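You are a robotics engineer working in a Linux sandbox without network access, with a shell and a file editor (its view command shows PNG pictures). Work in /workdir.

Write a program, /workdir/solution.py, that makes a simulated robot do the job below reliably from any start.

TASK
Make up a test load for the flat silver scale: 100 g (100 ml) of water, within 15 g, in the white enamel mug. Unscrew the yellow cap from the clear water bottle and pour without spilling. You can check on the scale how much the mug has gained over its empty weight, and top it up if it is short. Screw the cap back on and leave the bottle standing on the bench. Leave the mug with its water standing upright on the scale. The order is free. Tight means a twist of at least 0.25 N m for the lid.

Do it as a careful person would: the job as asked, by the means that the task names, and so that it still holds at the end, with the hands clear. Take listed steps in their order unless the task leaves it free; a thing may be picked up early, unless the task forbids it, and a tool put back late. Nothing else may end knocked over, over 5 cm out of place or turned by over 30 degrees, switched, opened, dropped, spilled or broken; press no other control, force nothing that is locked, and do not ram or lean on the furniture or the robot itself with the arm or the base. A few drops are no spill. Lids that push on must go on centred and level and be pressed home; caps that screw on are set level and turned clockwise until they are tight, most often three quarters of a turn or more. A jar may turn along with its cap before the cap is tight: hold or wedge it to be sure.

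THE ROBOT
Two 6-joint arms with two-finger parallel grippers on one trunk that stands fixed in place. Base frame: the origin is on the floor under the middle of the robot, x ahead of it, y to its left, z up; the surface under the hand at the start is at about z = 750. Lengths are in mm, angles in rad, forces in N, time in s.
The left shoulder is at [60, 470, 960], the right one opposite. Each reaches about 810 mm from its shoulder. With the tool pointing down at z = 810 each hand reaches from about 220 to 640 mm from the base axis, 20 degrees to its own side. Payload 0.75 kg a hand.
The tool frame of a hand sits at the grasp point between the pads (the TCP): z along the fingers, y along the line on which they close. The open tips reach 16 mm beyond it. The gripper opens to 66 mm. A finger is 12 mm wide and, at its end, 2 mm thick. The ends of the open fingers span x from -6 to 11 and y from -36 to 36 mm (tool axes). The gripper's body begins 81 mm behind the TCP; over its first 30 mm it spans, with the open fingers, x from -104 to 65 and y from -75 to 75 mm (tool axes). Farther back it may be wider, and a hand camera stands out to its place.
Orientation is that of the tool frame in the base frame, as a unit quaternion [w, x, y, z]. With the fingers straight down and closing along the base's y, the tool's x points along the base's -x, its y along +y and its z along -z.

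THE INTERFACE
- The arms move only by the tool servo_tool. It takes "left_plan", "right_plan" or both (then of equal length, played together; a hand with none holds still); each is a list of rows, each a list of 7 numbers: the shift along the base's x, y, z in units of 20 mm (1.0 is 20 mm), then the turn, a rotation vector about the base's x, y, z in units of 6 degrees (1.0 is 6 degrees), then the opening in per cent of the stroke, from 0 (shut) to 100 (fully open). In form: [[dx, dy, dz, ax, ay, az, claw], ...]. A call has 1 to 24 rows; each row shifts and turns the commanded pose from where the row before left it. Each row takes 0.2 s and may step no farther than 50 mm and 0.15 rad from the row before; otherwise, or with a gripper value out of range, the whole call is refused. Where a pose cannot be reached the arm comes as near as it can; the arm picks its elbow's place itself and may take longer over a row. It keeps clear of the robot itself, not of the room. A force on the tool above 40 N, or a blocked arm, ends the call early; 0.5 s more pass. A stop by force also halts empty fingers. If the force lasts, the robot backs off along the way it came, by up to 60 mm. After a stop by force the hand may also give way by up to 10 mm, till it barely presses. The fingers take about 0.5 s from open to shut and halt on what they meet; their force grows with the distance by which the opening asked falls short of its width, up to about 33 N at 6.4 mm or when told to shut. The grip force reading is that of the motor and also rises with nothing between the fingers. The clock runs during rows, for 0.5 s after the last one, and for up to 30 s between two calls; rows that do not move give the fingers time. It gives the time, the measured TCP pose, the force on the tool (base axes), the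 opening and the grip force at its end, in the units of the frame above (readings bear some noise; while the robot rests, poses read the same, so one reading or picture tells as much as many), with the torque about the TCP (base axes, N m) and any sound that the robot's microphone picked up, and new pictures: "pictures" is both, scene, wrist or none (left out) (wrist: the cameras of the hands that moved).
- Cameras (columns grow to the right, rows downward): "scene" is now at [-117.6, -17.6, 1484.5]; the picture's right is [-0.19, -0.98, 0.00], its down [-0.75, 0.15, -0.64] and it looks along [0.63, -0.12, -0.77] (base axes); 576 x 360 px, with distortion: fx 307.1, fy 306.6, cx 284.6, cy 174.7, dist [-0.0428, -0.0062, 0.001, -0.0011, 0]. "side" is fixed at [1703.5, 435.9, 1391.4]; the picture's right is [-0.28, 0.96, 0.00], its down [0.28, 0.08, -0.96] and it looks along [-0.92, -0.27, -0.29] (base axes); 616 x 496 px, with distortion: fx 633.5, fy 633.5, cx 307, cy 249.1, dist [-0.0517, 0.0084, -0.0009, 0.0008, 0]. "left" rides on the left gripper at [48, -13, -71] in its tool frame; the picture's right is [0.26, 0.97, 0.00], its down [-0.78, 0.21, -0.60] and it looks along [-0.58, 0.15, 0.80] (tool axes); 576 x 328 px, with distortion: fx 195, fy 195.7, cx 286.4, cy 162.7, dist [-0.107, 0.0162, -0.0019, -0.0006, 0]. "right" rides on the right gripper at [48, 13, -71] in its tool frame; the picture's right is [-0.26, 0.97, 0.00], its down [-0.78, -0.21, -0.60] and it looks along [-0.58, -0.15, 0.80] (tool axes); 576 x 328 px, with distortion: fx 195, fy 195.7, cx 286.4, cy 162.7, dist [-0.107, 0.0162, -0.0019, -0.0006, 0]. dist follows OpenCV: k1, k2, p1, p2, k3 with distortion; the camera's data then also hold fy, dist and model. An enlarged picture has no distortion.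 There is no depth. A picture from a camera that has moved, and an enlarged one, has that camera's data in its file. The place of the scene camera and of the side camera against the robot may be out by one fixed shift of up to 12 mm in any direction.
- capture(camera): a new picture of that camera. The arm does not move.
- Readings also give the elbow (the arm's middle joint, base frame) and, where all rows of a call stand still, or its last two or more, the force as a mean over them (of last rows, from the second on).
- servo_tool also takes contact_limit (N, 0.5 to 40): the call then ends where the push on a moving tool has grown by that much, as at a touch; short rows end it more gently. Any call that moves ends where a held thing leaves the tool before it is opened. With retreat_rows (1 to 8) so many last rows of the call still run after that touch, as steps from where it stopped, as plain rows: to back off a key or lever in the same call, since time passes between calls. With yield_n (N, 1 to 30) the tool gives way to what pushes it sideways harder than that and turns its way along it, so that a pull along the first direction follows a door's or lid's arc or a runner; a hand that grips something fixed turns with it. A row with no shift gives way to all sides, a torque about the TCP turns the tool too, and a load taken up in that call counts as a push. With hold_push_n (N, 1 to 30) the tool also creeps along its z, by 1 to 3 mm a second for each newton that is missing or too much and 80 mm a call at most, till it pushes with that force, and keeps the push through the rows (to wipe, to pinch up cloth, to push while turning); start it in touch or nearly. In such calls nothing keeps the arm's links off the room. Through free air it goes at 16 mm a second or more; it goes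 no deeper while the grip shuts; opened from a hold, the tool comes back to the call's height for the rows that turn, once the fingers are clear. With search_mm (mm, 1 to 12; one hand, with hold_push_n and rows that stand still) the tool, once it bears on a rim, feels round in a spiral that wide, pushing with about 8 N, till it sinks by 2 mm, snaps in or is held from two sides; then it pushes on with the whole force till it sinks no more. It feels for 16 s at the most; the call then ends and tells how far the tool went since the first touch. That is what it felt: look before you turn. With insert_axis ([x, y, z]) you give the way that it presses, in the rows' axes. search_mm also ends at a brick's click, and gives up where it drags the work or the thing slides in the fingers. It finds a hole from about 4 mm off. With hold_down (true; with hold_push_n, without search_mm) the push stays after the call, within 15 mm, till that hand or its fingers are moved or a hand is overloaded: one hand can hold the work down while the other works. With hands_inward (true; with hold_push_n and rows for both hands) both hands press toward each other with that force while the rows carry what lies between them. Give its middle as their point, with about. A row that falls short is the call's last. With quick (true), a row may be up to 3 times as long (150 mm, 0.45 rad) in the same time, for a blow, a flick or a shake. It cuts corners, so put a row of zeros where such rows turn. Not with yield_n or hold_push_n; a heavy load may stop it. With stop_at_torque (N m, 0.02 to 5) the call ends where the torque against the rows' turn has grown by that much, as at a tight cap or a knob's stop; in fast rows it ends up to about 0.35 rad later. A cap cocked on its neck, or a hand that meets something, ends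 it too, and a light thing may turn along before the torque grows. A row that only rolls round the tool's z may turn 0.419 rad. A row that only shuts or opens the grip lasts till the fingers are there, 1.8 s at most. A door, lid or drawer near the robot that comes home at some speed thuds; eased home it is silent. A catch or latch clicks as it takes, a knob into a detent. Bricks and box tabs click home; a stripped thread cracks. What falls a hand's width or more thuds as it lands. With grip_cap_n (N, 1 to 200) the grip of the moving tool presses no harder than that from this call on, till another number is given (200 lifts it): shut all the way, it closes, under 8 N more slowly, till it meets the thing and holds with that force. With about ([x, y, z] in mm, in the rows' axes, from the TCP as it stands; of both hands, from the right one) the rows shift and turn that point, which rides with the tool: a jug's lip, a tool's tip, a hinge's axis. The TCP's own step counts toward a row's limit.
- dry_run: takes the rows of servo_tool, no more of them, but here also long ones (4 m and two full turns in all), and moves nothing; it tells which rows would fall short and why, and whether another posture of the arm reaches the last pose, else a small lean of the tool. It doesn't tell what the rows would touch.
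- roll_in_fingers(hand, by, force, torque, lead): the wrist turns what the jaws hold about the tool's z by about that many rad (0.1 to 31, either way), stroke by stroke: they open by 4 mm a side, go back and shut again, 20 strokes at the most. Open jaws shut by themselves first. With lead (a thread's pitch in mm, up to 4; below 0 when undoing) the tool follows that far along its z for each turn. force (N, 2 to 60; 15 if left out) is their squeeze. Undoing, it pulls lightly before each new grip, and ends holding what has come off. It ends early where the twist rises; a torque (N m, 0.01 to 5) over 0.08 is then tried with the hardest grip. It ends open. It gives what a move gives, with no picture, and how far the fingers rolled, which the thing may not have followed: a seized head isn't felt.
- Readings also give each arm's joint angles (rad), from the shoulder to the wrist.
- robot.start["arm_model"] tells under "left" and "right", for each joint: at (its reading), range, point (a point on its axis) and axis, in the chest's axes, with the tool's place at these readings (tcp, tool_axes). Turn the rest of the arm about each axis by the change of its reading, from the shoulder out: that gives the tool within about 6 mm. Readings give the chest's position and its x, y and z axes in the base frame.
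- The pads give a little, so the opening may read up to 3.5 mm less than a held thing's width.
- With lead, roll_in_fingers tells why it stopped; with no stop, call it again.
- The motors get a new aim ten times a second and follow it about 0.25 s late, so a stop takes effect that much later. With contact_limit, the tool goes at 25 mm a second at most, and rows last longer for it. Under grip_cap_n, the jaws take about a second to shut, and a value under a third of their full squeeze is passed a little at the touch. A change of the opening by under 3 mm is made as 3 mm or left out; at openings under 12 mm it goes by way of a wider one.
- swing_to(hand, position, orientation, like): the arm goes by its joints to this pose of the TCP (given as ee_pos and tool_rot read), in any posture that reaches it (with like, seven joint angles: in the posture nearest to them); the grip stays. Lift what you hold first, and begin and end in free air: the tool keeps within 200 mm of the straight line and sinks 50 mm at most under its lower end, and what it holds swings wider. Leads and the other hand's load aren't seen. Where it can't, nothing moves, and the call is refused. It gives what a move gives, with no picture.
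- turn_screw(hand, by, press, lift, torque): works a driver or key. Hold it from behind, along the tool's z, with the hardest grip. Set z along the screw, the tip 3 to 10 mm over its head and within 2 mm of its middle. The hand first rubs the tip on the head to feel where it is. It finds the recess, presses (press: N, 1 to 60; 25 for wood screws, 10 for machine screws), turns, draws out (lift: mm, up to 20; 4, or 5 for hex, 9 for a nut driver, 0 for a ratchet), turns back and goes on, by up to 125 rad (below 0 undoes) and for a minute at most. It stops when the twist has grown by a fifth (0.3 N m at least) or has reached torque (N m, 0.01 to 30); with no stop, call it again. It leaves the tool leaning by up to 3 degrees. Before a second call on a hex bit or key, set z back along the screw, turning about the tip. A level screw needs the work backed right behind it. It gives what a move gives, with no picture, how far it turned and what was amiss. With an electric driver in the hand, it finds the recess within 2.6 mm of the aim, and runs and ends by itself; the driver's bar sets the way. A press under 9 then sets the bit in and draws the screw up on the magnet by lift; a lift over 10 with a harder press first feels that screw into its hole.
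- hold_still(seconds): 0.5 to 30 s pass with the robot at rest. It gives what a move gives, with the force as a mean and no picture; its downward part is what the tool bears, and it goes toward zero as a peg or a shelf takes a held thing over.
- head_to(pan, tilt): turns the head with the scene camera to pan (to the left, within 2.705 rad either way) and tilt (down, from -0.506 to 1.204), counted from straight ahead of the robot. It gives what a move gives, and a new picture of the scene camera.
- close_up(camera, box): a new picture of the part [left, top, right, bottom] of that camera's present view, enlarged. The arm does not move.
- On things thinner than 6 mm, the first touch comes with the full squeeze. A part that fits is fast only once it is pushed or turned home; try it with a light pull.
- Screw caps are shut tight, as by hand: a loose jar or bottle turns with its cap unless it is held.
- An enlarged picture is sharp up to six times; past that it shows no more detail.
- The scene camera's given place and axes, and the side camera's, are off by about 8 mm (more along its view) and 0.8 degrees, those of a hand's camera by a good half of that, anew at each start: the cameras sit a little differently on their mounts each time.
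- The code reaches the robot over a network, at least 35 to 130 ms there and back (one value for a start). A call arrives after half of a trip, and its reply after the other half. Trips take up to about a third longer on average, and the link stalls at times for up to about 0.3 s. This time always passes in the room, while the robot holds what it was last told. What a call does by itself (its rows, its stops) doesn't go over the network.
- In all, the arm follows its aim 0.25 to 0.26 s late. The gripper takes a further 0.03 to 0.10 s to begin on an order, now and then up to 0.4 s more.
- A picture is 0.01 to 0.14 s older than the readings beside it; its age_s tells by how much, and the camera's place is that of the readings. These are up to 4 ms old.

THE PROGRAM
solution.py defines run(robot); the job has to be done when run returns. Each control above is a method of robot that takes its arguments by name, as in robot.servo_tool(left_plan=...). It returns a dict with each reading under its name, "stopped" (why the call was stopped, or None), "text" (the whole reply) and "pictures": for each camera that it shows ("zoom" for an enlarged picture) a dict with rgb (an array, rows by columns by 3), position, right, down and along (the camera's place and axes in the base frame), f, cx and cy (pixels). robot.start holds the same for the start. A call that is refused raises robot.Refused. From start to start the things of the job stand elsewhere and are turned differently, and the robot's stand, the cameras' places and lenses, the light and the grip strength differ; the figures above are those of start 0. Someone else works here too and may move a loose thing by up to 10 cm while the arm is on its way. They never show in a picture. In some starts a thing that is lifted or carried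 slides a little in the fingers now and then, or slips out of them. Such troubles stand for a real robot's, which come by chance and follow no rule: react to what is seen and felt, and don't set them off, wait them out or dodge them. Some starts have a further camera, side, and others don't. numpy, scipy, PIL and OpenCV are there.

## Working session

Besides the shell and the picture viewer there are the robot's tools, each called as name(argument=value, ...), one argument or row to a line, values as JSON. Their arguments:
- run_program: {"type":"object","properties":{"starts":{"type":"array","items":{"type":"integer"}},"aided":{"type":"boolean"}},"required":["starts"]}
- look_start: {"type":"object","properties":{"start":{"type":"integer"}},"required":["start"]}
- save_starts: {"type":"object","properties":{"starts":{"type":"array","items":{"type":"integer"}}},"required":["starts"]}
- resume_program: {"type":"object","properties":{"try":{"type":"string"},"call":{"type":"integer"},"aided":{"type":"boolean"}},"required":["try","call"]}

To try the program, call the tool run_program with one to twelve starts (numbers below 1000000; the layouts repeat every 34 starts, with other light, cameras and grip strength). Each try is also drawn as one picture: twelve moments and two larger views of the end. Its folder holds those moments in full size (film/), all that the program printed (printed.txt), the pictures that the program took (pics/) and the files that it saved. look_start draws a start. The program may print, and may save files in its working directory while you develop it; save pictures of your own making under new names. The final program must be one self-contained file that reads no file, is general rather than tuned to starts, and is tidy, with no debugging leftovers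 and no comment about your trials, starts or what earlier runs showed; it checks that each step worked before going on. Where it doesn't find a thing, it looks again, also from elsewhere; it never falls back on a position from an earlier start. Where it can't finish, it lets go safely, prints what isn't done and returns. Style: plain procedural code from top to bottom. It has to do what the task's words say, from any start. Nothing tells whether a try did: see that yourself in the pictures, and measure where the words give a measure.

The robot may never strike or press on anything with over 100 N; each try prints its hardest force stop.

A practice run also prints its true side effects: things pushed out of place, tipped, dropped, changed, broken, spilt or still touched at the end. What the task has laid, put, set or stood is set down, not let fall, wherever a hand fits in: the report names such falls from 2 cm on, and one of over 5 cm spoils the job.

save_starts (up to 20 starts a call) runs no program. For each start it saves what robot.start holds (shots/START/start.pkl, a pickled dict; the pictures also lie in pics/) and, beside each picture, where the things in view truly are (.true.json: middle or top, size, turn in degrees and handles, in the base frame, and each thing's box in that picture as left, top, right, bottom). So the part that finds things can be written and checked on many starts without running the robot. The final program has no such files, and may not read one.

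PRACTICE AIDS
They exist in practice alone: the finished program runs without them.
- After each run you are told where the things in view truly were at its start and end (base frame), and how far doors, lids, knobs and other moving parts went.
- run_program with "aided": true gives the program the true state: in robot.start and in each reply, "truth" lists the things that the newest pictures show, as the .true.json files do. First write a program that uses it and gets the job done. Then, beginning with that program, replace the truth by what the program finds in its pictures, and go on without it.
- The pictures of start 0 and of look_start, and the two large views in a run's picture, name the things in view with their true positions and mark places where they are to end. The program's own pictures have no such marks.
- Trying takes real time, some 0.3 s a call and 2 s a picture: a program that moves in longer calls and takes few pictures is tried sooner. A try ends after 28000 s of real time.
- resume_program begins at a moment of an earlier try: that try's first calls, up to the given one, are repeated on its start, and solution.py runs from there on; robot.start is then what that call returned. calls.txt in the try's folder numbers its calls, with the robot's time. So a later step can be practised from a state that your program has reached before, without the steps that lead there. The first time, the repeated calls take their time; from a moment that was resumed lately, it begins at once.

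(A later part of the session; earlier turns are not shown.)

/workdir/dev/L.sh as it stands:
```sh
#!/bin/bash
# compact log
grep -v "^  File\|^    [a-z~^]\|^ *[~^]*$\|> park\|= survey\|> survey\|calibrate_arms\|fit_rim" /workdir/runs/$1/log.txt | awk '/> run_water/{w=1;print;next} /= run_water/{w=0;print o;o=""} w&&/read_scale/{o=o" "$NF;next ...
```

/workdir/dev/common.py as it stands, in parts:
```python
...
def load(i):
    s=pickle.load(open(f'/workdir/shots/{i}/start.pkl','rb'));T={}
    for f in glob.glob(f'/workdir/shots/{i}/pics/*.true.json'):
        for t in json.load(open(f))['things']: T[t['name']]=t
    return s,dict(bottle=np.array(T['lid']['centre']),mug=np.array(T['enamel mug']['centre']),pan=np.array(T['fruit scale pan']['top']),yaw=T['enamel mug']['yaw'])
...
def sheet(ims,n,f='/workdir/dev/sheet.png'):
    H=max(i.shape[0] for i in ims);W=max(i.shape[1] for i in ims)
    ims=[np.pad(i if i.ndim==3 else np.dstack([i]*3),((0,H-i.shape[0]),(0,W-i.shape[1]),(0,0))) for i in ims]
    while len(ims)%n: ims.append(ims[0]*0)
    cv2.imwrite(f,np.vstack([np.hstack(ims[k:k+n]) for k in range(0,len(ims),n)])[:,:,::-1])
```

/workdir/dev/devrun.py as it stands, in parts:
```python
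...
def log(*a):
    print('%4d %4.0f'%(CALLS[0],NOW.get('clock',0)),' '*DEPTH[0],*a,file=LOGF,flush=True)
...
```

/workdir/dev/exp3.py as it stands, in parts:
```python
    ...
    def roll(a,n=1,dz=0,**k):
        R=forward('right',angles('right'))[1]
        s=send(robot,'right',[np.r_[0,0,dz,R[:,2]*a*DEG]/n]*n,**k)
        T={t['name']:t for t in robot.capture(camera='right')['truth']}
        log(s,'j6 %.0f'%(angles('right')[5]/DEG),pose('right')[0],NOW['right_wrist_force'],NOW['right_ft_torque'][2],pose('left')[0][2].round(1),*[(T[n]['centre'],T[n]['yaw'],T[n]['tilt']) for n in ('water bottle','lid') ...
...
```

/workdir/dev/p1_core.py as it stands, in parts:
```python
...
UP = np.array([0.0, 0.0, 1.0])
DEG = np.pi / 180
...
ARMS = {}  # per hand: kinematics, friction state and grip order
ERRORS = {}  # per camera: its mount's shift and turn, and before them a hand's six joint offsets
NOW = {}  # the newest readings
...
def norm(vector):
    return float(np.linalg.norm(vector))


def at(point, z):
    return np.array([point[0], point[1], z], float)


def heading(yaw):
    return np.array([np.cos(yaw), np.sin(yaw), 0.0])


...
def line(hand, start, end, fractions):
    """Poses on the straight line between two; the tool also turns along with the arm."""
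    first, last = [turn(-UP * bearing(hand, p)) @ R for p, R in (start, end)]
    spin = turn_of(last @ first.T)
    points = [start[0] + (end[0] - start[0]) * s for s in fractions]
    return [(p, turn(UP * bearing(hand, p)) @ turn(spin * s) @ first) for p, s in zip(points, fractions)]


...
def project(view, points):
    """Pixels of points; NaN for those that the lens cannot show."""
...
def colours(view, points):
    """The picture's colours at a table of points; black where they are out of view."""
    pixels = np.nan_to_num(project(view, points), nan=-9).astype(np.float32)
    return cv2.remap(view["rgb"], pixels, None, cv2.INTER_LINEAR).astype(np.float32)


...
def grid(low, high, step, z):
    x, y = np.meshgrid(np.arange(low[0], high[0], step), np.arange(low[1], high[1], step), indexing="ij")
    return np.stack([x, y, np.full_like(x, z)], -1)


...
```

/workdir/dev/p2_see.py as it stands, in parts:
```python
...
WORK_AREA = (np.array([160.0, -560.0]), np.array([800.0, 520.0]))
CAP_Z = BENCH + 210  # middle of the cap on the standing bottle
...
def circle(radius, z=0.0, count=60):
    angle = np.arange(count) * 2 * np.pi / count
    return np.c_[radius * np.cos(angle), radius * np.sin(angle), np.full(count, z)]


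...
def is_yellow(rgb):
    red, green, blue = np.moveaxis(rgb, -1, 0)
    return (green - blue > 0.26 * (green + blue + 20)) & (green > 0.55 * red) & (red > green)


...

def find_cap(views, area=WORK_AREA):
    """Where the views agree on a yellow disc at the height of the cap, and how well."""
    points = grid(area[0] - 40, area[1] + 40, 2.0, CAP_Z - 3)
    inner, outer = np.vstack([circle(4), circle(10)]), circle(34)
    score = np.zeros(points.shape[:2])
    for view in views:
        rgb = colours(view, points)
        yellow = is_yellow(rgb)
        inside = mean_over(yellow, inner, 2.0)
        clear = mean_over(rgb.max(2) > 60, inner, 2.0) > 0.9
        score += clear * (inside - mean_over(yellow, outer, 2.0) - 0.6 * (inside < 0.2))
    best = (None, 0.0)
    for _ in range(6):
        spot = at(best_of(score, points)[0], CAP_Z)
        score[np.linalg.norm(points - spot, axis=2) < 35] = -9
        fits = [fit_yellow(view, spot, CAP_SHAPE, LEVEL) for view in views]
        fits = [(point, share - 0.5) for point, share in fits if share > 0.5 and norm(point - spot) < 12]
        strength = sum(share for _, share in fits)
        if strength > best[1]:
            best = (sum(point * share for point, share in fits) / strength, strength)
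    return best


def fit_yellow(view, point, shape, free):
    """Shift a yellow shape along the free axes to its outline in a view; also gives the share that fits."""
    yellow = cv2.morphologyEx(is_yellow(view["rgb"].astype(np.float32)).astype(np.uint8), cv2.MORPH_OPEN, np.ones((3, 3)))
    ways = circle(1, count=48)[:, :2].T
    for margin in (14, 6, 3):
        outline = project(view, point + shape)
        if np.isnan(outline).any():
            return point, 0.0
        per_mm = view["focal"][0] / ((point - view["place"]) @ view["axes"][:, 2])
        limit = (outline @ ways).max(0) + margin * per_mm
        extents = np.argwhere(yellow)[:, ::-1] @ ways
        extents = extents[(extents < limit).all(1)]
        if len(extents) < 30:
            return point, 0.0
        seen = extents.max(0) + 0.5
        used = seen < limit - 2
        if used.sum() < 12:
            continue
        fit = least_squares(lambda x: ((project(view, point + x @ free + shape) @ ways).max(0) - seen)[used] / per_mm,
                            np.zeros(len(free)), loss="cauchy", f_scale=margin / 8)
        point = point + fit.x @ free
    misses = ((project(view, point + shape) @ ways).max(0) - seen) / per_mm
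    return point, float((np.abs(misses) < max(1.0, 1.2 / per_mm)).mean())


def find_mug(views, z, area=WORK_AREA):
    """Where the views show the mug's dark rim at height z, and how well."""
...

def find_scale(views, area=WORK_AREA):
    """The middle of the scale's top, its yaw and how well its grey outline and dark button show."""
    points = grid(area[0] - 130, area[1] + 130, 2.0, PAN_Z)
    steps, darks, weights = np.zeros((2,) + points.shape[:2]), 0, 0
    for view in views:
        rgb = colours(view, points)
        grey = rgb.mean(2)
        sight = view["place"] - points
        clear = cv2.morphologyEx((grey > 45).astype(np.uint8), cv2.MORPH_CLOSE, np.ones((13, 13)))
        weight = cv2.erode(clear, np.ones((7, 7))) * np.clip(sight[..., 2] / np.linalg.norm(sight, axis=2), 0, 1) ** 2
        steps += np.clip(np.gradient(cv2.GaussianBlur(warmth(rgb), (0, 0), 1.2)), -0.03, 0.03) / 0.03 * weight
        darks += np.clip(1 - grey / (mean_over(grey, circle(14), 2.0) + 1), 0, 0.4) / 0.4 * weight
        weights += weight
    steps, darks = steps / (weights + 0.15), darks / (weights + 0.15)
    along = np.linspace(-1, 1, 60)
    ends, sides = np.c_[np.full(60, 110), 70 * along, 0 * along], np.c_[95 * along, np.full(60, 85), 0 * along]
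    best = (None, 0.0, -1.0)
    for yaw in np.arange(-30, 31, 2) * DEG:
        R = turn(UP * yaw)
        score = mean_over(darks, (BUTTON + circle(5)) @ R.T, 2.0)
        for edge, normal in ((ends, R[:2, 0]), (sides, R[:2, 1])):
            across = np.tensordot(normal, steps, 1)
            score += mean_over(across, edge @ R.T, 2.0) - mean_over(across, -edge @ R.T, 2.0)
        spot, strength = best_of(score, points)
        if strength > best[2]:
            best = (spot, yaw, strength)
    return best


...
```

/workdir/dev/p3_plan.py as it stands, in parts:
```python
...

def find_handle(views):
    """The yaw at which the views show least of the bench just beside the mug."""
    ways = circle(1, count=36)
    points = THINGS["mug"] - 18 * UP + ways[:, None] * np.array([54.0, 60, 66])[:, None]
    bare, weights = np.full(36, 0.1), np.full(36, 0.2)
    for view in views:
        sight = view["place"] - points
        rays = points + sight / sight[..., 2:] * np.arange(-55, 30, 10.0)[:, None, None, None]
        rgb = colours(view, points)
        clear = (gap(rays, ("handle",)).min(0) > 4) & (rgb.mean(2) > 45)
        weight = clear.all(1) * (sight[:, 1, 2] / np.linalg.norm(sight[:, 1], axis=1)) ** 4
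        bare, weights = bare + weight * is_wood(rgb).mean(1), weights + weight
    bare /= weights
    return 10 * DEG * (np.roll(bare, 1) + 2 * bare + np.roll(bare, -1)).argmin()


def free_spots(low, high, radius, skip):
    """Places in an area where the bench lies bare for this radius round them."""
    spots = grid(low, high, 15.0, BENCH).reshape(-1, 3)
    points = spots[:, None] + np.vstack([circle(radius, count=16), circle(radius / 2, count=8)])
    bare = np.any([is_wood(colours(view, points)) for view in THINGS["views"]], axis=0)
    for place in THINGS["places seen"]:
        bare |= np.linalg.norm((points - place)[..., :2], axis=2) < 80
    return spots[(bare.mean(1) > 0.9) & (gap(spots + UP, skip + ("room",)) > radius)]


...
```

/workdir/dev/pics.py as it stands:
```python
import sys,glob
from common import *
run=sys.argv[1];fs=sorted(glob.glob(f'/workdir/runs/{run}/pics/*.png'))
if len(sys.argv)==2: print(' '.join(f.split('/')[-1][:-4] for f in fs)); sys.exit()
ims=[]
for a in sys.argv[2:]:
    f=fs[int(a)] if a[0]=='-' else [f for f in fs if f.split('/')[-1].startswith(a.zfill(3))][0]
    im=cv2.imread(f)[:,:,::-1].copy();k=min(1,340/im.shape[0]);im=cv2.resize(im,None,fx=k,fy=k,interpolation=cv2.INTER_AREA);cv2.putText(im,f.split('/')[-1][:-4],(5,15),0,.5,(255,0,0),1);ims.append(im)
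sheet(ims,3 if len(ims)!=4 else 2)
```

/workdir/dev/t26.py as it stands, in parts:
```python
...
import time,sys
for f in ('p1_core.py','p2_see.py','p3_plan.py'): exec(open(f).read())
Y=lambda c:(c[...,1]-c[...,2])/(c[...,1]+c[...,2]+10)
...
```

View /workdir/dev/sheet.png

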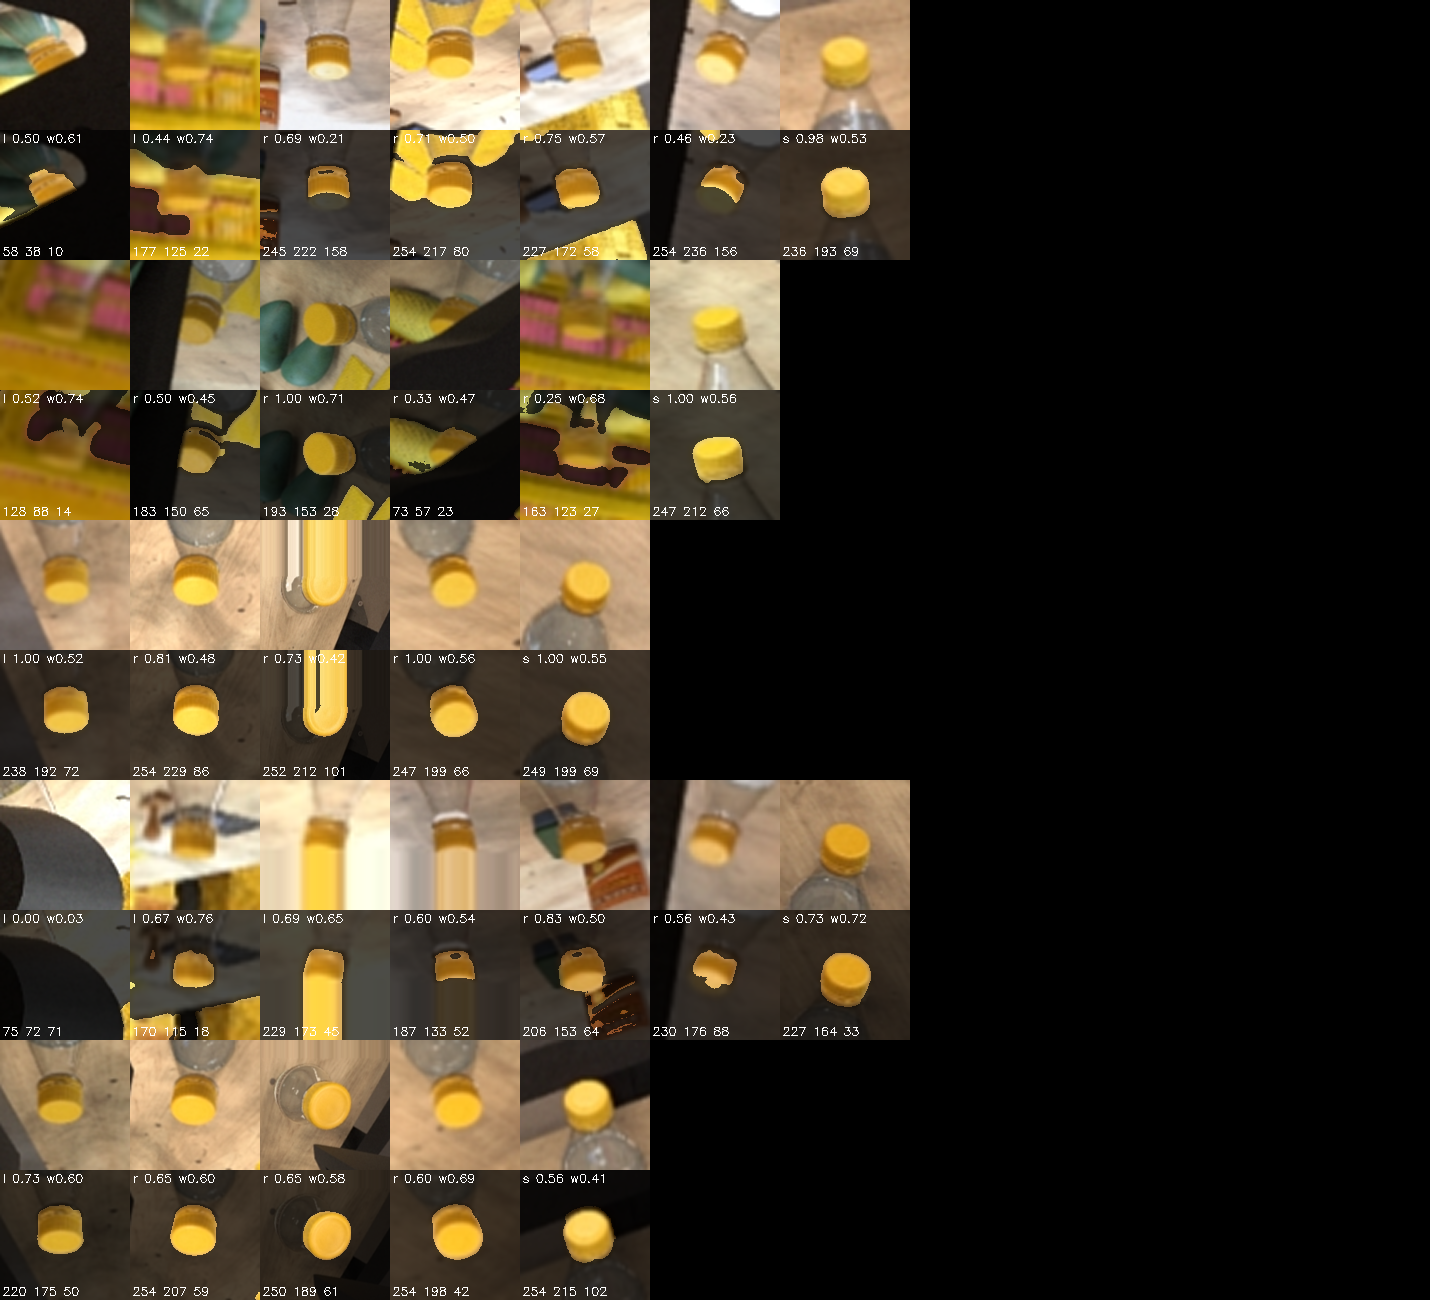

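```bash
cd /workdir/dev; python3 - <<'E'
s=open('p2_see.py').read()
a=s.index('def find_cap');b=s.index('def fit_yellow')
s=s[:a]+'''def box_means(mask, pixels, halves):
    """The means of a mask over squares round pixels."""
    total = cv2.integral(mask.astype(np.float32))
    low, high = [np.clip(pixels + 0.5 + sign * halves[..., None], 0, mask.shape[::-1]).astype(np.float32) for sign in (-1, 1)]
    sums = [cv2.remap(total, a[..., 0], b[..., 1], cv2.INTER_LINEAR, borderMode=cv2.BORDER_REPLICATE)
            for a in (low, high) for b in (low, high)]
    return (sums[0] - sums[1] - sums[2] + sums[3]) / (2 * halves) ** 2


def find_cap(views, area=WORK_AREA):
    """Where the views agree on a yellow spot of the cap's size at its height, and how well."""
    points = grid(area[0] - 40, area[1] + 40, 2.0, CAP_Z - 3)
    score = np.zeros(points.shape[:2])
    for view in views:
        pixels = np.nan_to_num(project(view, points), nan=-999)
        per_mm = view["focal"][0] / np.linalg.norm(points - view["place"], axis=2)
        yellow = is_yellow(view["rgb"].astype(np.float32))
        inside, near, far = [box_means(yellow, pixels, half * per_mm) for half in (11, 21, 33)]
        around = (33 ** 2 * far - 21 ** 2 * near) / (33 ** 2 - 21 ** 2)
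        clear = box_means(view["rgb"].max(2) > 70, pixels, 11 * per_mm) > 0.85
        score += clear * (inside * (1 - around) ** 2 - 2 * np.maximum(0.35 - inside, 0))
    spot, strength = best_of(cv2.GaussianBlur(score, (0, 0), 1.5), points)
    return at(spot, CAP_Z), strength


'''+s[b:]
s=s.replace("seen = extents.max(0) + 0.5","seen = extents.max(0)")
open('p2_see.py','w').write(s)
E
cat > t27.py <<'E'
from common import *
import time,sys
for f in ('p1_core.py','p2_see.py','p3_plan.py'): exec(open(f).read())
ob=best_of
for f in sorted(glob.glob('../runs/%s/views*.pkl'%(sys.argv[1] if len(sys.argv)>1 else '02*'))):
    K=pickle.load(open(f,'rb'));ARMS.update(K['ARMS']);ERRORS.update(K['ERRORS']);V=K['views'];t=time.time()
    S=[]
    def best_of(sc,pts):
        p,s=ob(sc,pts);sc=sc.copy();sc[np.linalg.norm(pts-p,axis=2)<40]=-9;S.append(ob(sc,pts));return p,s
    cap,a=find_cap(V);print(f[8:],cap-K['truth']['lid'][:3],'%.2f'%a,S[0][0],'%.2f'%S[0][1],'%.1fs'%(time.time()-t))
E
python3 t27.py
```

```text
020_start0/views0037.pkl [4. 7. 0.] 4.38 [ 468. -264.  957.] 1.43 3.9s
020_start10/views0038.pkl [ 1. 11.  0.] 4.65 [ 496. -298.  957.] 0.59 3.1s
020_start10/views0071.pkl [ 3. 11.  0.] 5.14 [ 464. -546.  957.] 0.56 3.5s
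020_start10/views0102.pkl [ 1. 11.  0.] 4.95 [ 456. -556.  957.] 0.60 3.0s
020_start18/views0037.pkl [3. 7. 0.] 4.63 [ 532. -336.  957.] 1.36 2.7s
020_start18/views0080.pkl [5. 7. 0.] 5.04 [ 538. -556.  957.] 1.13 3.2s
020_start18/views0382.pkl [0. 3. 0.] 4.97 [ 512. -372.  957.] 1.16 3.6s
020_start26/views0037.pkl [1. 2. 0.] 4.82 [ 454. -600.  957.] 0.71 2.3s
020_start3/views0037.pkl [ 5. -5.  0.] 4.70 [ 590. -434.  957.] 1.09 4.1s
020_start3/views0080.pkl [ 7. -5.  0.] 5.56 [ 504. -544.  957.] 0.73 3.3s
020_start3/views0123.pkl [ 7. -3.  0.] 4.87 [ 838. -486.  957.] 0.76 3.2s
020_start4/views0037.pkl [-1.  6.  0.] 2.92 [ 772. -390.  957.] 0.68 2.7s
020_start4/views0122.pkl [3. 2. 0.] 3.04 [ 778. -412.  957.] 0.71 3.7s
```

```bash
cd /workdir/dev; cat > t28.py <<'E'
from common import *
import time,sys
for f in ('p1_core.py','p2_see.py','p3_plan.py'): exec(open(f).read())
ims=[]
for f in ['020_start3/views0037','020_start3/views0123','020_start4/views0037','020_start4/views0122','020_start18/views0037','020_start10/views0038','020_start26/views0037']:
    K=pickle.load(open(f'../runs/{f}.pkl','rb'));ARMS.update(K['ARMS']);ERRORS.update(K['ERRORS']);V=K['views'];t=K['truth']['enamel mug']
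    c=t[:3]-16*heading(t[3]*DEG);mug=find_mug(V,t[2]+38,(c[:2],c[:2]))[0];row=[]
    for v in V:
        im=colours(v,grid(mug[:2]-90,mug[:2]+90,1.2,mug[2]-12)).astype(np.uint8)
        if (im.max(2)>55).mean()>.6:
            u=75+np.array([np.sin(t[3]*DEG),np.cos(t[3]*DEG)])*np.array([[70],[75]])/1.0;cv2.line(im,tuple(map(int,u[0])),tuple(map(int,u[1])),(255,0,0),2);row.append(im)
    ims+=(row+[np.zeros((150,150,3),np.uint8)]*11)[:11]
sheet(ims,11)
E
python3 t28.py
```

```text
(no output)
```

View /workdir/dev/sheet.png

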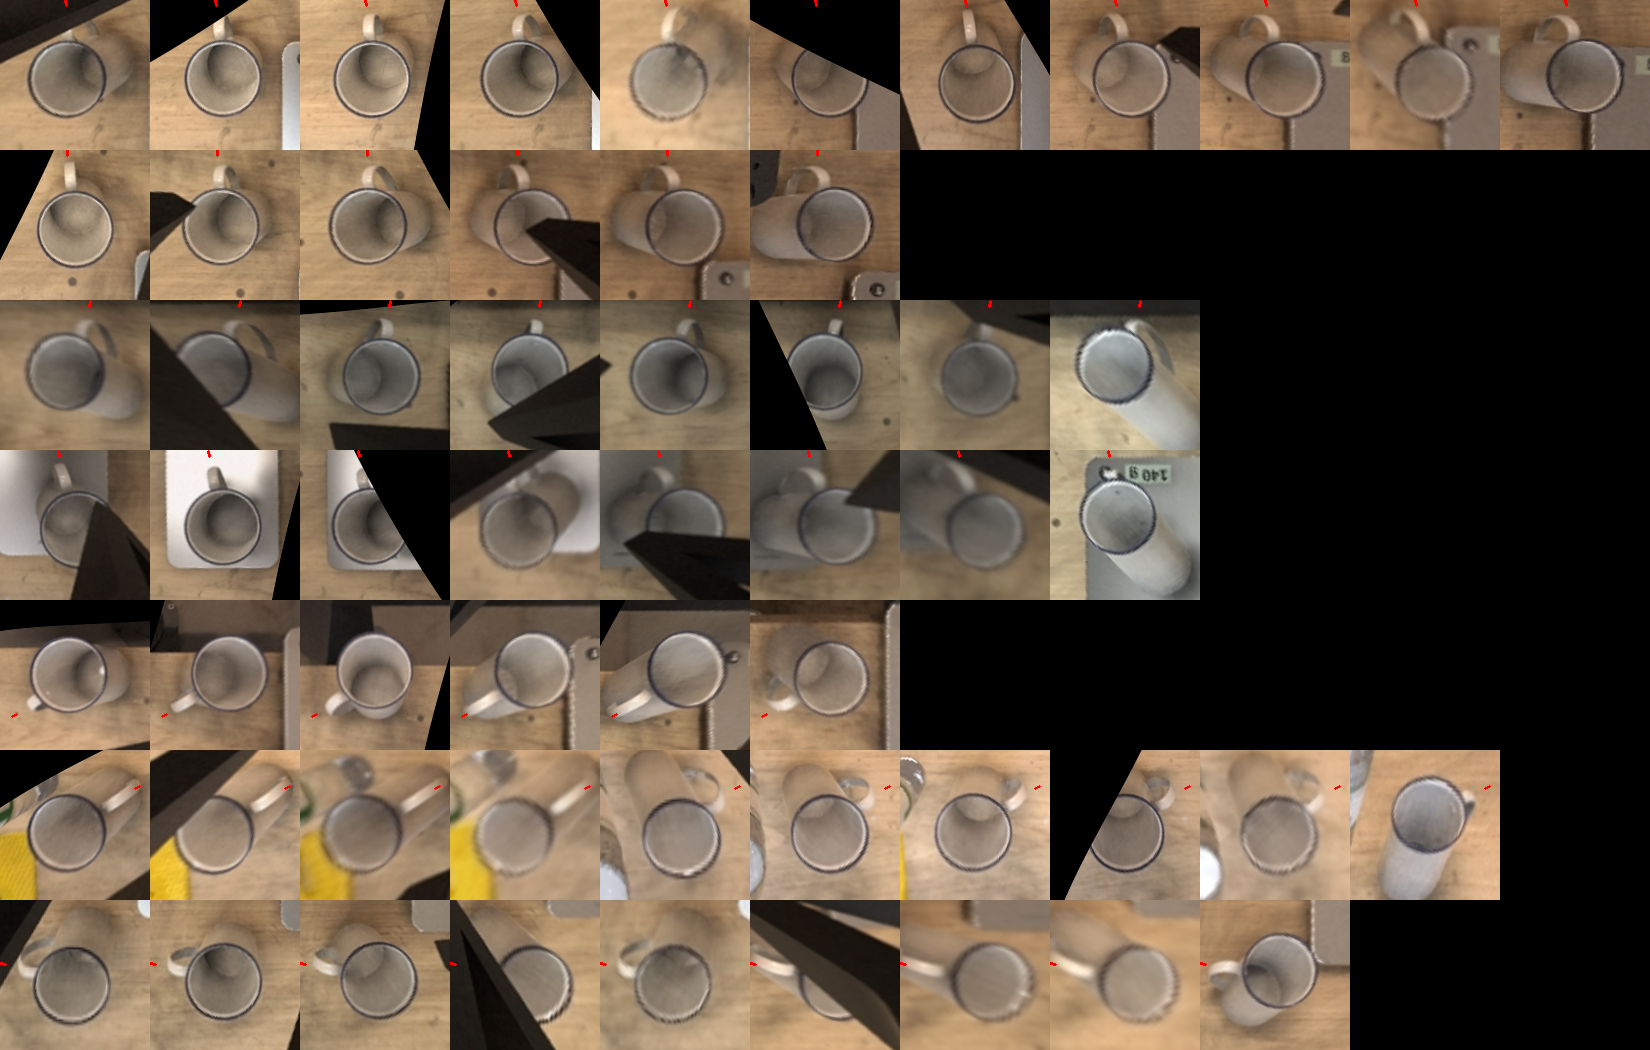

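```bash
cd /workdir/dev; python3 - <<'E'
s=open('p3_plan.py').read()
a=s.index('def find_handle');b=s.index('def free_spots')
s=s[:a]+s[b:]
open('p3_plan.py','w').write(s)
s=open('p2_see.py').read()
a=s.index('def find_scale')
s=s[:a]+'''def find_handle(views, mug):
    """The yaw at which the views show a pale bar beside the mug's rim."""
    points = mug - 11 * UP + circle(1, count=72)[:, None] * np.array([54.0, 57, 60, 63])[:, None]
    score = np.zeros(72)
    for view in views:
        blue = np.log(colours(view, points)[..., 2] + 5).mean(1)
        beside = np.array([np.roll(blue, 3), np.roll(blue, -3)])
        score += np.clip(blue - beside.max(0), 0, 0.2) * (beside.min(0) > np.log(35))
    return 5 * DEG * (np.roll(score, 1) + score + np.roll(score, -1)).argmax()


'''+s[a:]
open('p2_see.py','w').write(s)
E
cat > t29.py <<'E'
from common import *
import time,sys
for f in ('p1_core.py','p2_see.py','p3_plan.py'): exec(open(f).read().replace("return 5 * DEG * (np.roll(score, 1)","NOW['s']=np.roll(score, 1) + score + np.roll(score, -1);return 5 * DEG * (np.roll(score, 1)"))
for f in sorted(glob.glob('../runs/%s/views*.pkl'%(sys.argv[1] if len(sys.argv)>1 else '0[12]*'))):
    K=pickle.load(open(f,'rb'))
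    if 'enamel mug' not in K['truth']: continue
    ARMS.update(K['ARMS']);ERRORS.update(K['ERRORS']);V=K['views'];t=K['truth']['enamel mug']
    c=t[:3]-16*heading(t[3]*DEG);mug,st=find_mug(V,t[2]+38,(c[:2],c[:2]));h=find_handle(V,mug)/DEG;s=np.roll(NOW['s'],-NOW['s'].argmax())
    print(f[8:],'%.2f'%st,round((h-t[3]+180)%360-180),'%.2f %.2f'%(s[0],s[6:-6].max()))
E
python3 t29.py
```

```text
019_start0/views0037.pkl 1.78 2 5.46 0.86
019_start0/views0152.pkl 1.47 2 2.12 0.62
019_start0/views0199.pkl 1.32 2 2.12 0.52
019_start0/views0247.pkl 1.57 2 2.62 0.58
019_start0/views0297.pkl 1.47 2 2.16 0.68
019_start0/views0343.pkl 1.35 2 2.30 0.56
020_start0/views0037.pkl 1.76 2 5.72 0.63
020_start10/views0038.pkl 1.92 -1 6.31 1.09
020_start10/views0071.pkl 1.93 -1 6.95 1.14
020_start10/views0102.pkl 1.75 -1 6.40 1.44
020_start18/views0037.pkl 1.07 1 4.00 0.94
020_start18/views0080.pkl 1.07 2 4.69 0.62
020_start18/views0382.pkl 1.27 2 1.99 0.30
020_start26/views0037.pkl 1.90 4 5.12 0.69
020_start3/views0037.pkl 2.20 -2 5.00 1.12
020_start3/views0080.pkl 1.70 -1 4.06 0.67
020_start3/views0123.pkl 1.57 -1 4.80 0.56
020_start4/views0037.pkl 1.41 2 4.32 0.69
020_start4/views0122.pkl 1.42 -3 3.98 1.19
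```

```bash
cd /workdir/dev; ls ../runs/020_start4/pics/*.png | sed 's/.*\///' | tr '\n' ' ' | cut -c400-; ./L.sh 020_start26 | sed -n '6,100p'
```

```text
t.png 108_left.png 111_left.png 113_left.png 117_left.png 119_left.png 121_left.png 125_right.png 127_right.png 129_right.png 132_right.png 135_right.png 138_right.png 140_right.png 142_scene.png 147_zoom.png 149_zoom.png 152_scene.png 165_scene.png 167_scene.png 169_zoom.png 178_zoom.png 181_zoom.png 187_scene.png 193_zoom.png 197_zoom.png 202_scene.png 218_right.png 233_scene.png 235_scene.png 241_zoom.png 246_scene.png 248_zoom.png 249_zoom.png 271_scene.png 
 37 55 = find_mug ([559. 221.5 846. ] 0.77)
 37 55 = find_handle .. -> 4.54 
 37 55 > arrange 
 37 55 = plan_mug (left right) [448. 374. 846.] -> (37.82 left ([589.4 255. 816.5] [tilt25]) ([453.7 414.6 834.5] [tilt25])) 
 37 55 > move_mug left ([589.4 255. 816.5] [tilt25]) ([453.7 414.6 834.5] [tilt25])
 41 90 = spot_mug left -> [-2.1 1.6 0. ] 
 44 92 = spot_mug left -> [-0.2 0.1 0. ] 
 47 96 = take_hold left mug 1 10 -> None @[590.2 254.6 818.2] w4.1 F[-7. 3. 5.] T-0.31
 48 96 TRUTH mug [574 202 790] y-98 t1
 60 111 = set_down left [453.7 414.6 834.5] [tilt25] -> None @[456. 415.2 835.9] w4.3 F[-5. -0. 14.] T-0.14
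 61 111 TRUTH mug [452 359 808] y-84 t0
 62 112 = release left 36 -> None @[451.5 416.4 827.3] w36.2 F[0. 0. 4.] T0.08
 65 114 = spot_mug left -> [2.4 4.5 0. ] 
 66 116 = plan_stand -> [335. -75. 960.] 
 66 116 > move_bottle [335. -75. 960.]
 66 116 = plan_bottle [335. -75. 960.] -> (38.69 0.26) 
 66 116 > take_cap 0.26 0
 73 125 = fit_yellow right [359.2 -116.3 960. ] 1.00 [1.2 1.1 0. ]
 75 126 = fit_yellow right [359. -116.5 960. ] 1.00 [-0.2 -0.1 0. ]
 80 132 = take_hold right cap 26 35 -> None @[360.2 -116.8 964.2] w30.2 F[-8. -9. 1.] T-0.04
 92 143 = set_down right [335. -75. 964.] [tilt15] -> None @[335.7 -75.2 964.5] w30.2 F[4. 4. 20.] T-0.03
 93 143 TRUTH bottle [332 -78 857] y73 t1 | lid [333 -76 960] y73 t1
 94 144 = release right 56 -> None @[334.6 -75.9 952.1] w56.3 F[-0. 0. 3.] T0.02
 95 144 TRUTH bottle [331 -80 856] y73 t0 | lid [331 -80 960] y73 t0
 97 146 = fit_yellow right [332.6 -78.9 960. ] 1.00 [-2.4 -3.9 0. ]
 98 149 > hold_bottle 
 104 159 = fit_yellow left [328.1 -72.4 960. ] 0.46 [-4.5 6.5 0. ]
 107 161 = fit_yellow left [328.6 -73.9 960. ] 0.46 [0.5 -1.6 0. ]
 112 165 reach left [316.3 -25.5 850. ] calls 5 miss [-0.5 -0.9 -1.1] F [6. -9. -12.]
 115 169 = take_hold left bottle 50 64 -> None @[326.7 -74. 849.3] w59.2 F[-6. 11. 7.] T-0.15
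 116 169 TRUTH bottle [333 -85 857] y85 t0 | lid [333 -85 960] y85 t0
 116 169 > unscrew 
 116 169 > take_cap 0 2.76
 121 177 = fit_yellow right [335.2 -87.1 960. ] 1.00 [6.6 -13.1 0. ]
 126 180 = fit_yellow right [335.2 -87. 960. ] 1.00 [0. 0.1 0. ]
 129 183 = take_hold right cap 26 35 -> None @[335.9 -86.1 963.1] w30.2 F[11. 14. 6.] T0.00
 132 193 = twist -5.52 -> None @[335.2 -86.4 966.1] w30.2 F[6. 9. 2.] T-0.04
 134 196 > pour 
 134 196 = plan_pour -> -0.09 
 141 215 > fill_mug -0.09
 142 215 TEXT right hand out of reach, approached as far as the arm can: row 17 (row 17: the arm can't take that pose from this posture; short by 8.0 mm and 0.017 rad)
 144 221 TRUTH bottle [469 486 987] y157 t1 | lid [246 91 956] y-84 t71
 144 221 = spot_mug right -> [-1.6 -3.9 0. ] 
 147 223 TRUTH lid [245 94 959] y-92 t57
 147 223 = read_scale -> 140 
 149 225 = read_scale -> 140 
 149 225 = weigh -> 140 
 150 228 > run_water -0.09 30 140 239
 140 140 140 140 140 140 140 140 140 140 140 140 140 140 140 140 140 140 140 140 140 140 140 140 144 155 167 176 182 189 199 218
 215 260 = run_water -> 83.50 
 216 260 TRUTH bottle [469 497 880] y169 t74 | lid [247 94 970] y-92 t58
 216 260 = read_scale -> 227 
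 218 262 = read_scale -> 227 
 218 262 = weigh -> 227 
 219 263 > run_water -0.09 78.50 227 239
 227 227 227 227 227 227 228 233 242
 238 272 = run_water -> 84.10 
 239 272 TRUTH bottle [469 496 881] y170 t74
 239 272 = read_scale -> 251 
 241 274 = read_scale -> 251 
 241 274 = weigh -> 251 
 254 302 = set_down left [326.7 -74. 849.3] [tilt90] -> None @[327.1 -76.2 849.3] w58.9 F[2. -1. 6.] T-0.11
 255 302 TRUTH bottle [334 -87 856] y86 t0 | lid [311 -399 1075] y-157 t5
 256 303 = release left 66 -> None @[327.4 -75.9 847.8] w66.1 F[2. -2. 3.] T-0.13
 257 303 > screw_on 
 259 310 > spot_ring [tilt0]
 263 313 TRUTH lid [304 -103 998] y38 t3
 263 313 = fit_ring .. [335.2 -87. 950. ] -> ([334.7 -87.6 950. ] 0.61) 
 266 317 = take_hold left bottle 50 64 -> None @[333.2 -87. 851.6] w56.5 F[-2. -0. 6.] T0.15
 267 317 TRUTH bottle [336 -85 857] y88 t1
 267 317 > spot_ring [tilt0]
 269 318 = fit_ring .. [334.7 -87.6 950. ] -> ([336.8 -85.1 950. ] 0.57) 
 270 318 = fit_yellow right [307.5 -104.3 1003.1] 0.88 [2.1 -0.5 6. ]
 282 329 reach right [334.7 -84.6 977.4] calls 10 miss [-0.4 0.2 -0.3] F [8. 13. 1.]
 286 333 = seat_cap [tilt0] -> True @[335.9 -84.9 964.9] w30.2 F[6. 8. 25.] T-0.01
 288 341 = twist 4.36 -> None @[337.4 -85.1 960.1] w29.6 F[-6. -10. 11.] T0.21
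 289 341 = twist 0.10 -> None @[337.4 -85.1 960.1] w29.6 F[-3. -5. 12.] T0.38
 290 342 = twist 0.10 -> None @[336.9 -85.3 960.1] w29.6 F[-3. -6. 14.] T0.49
 291 343 = twist 0.10 -> None @[336.8 -85.3 960.1] w29.6 F[-8. -12. 12.] T0.59
 291 343 = tighten -> (-4.65 True) @[336.8 -85.3 960.1] w29.6 F[-8. -12. 12.] T0.59
 292 343 TEXT right hand out of reach, approached as far as the arm can: row 9 (row 9: joint 6 at its end (1 is at the shoulder); short by 1.0 mm and 0.14 rad)
 293 345 TEXT right hand out of reach, approached as far as the arm can: row 1 (row 1: joint 6 at its end (1 is at the shoulder); short by 1.0 mm and 0.14 rad)
 293 346 = twist 4.65 -> None @[337.2 -83.9 953.5] w27.5 F[6. 8. 16.] T0.76
 293 346 reach right [337.2 -83.9 988.5] calls 0 miss [0. 0. -35.] F [6. 8. 16.]
 293 346 ! screw_on Stuck the right hand cannot reach [337. -84. 954.]
 293 346 > clear_hands 
 294 347 = release right 46 -> None @[335.8 -87.6 945.1] w46.4 F[0. 1. 5.] T0.08
 295 347 TRUTH lid [336 -85 960] y127 t0
 295 347 reach right [334.7 -89.9 1015. ] calls 0 miss [1.1 2.3 -70. ] F [0. 1. 5.]
 295 347 ! clear_hands Stuck the right hand cannot reach [336. -88. 951.]
 295 347 Traceback (most recent call last):
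<run_path>.Stuck: the right hand cannot reach [337. -84. 954.]
During handling of the above exception, another exception occurred:
Traceback (most recent call last):
<run_path>.Stuck: the right hand cannot reach [336. -88. 951.]
```

```bash
cd /workdir/dev; ls ../runs/020_start4/pics/*.png | sed 's/.*\///' | tr '\n' ' ' | cut -c200-420; python3 pics.py 020_start4 178 181 218 241 248 249 93 96 147
```

```text
g 038_right.png 040_right.png 043_right.png 045_scene.png 054_left.png 057_left.png 063_scene.png 079_scene.png 081_scene.png 084_left.png 092_zoom.png 096_zoom.png 098_scene.png 103_scene.png 106_left.png 108_left.png 11Traceback (most recent call last):
  File "/workdir/dev/pics.py", line 7, in <module>
    f=fs[int(a)] if a[0]=='-' else [f for f in fs if f.split('/')[-1].startswith(a.zfill(3))][0]
                                   ~~~~~~~~~~~~~~~~~~~~~~~~~~~~~~~~~~~~~~~~~~~~~~~~~~~~~~~~~~^^^
IndexError: list index out of range
```

```bash
cd /workdir/dev; python3 pics.py 020_start4 178 181 218 241 248 249 92 96 147
```

```text
(no output)
```

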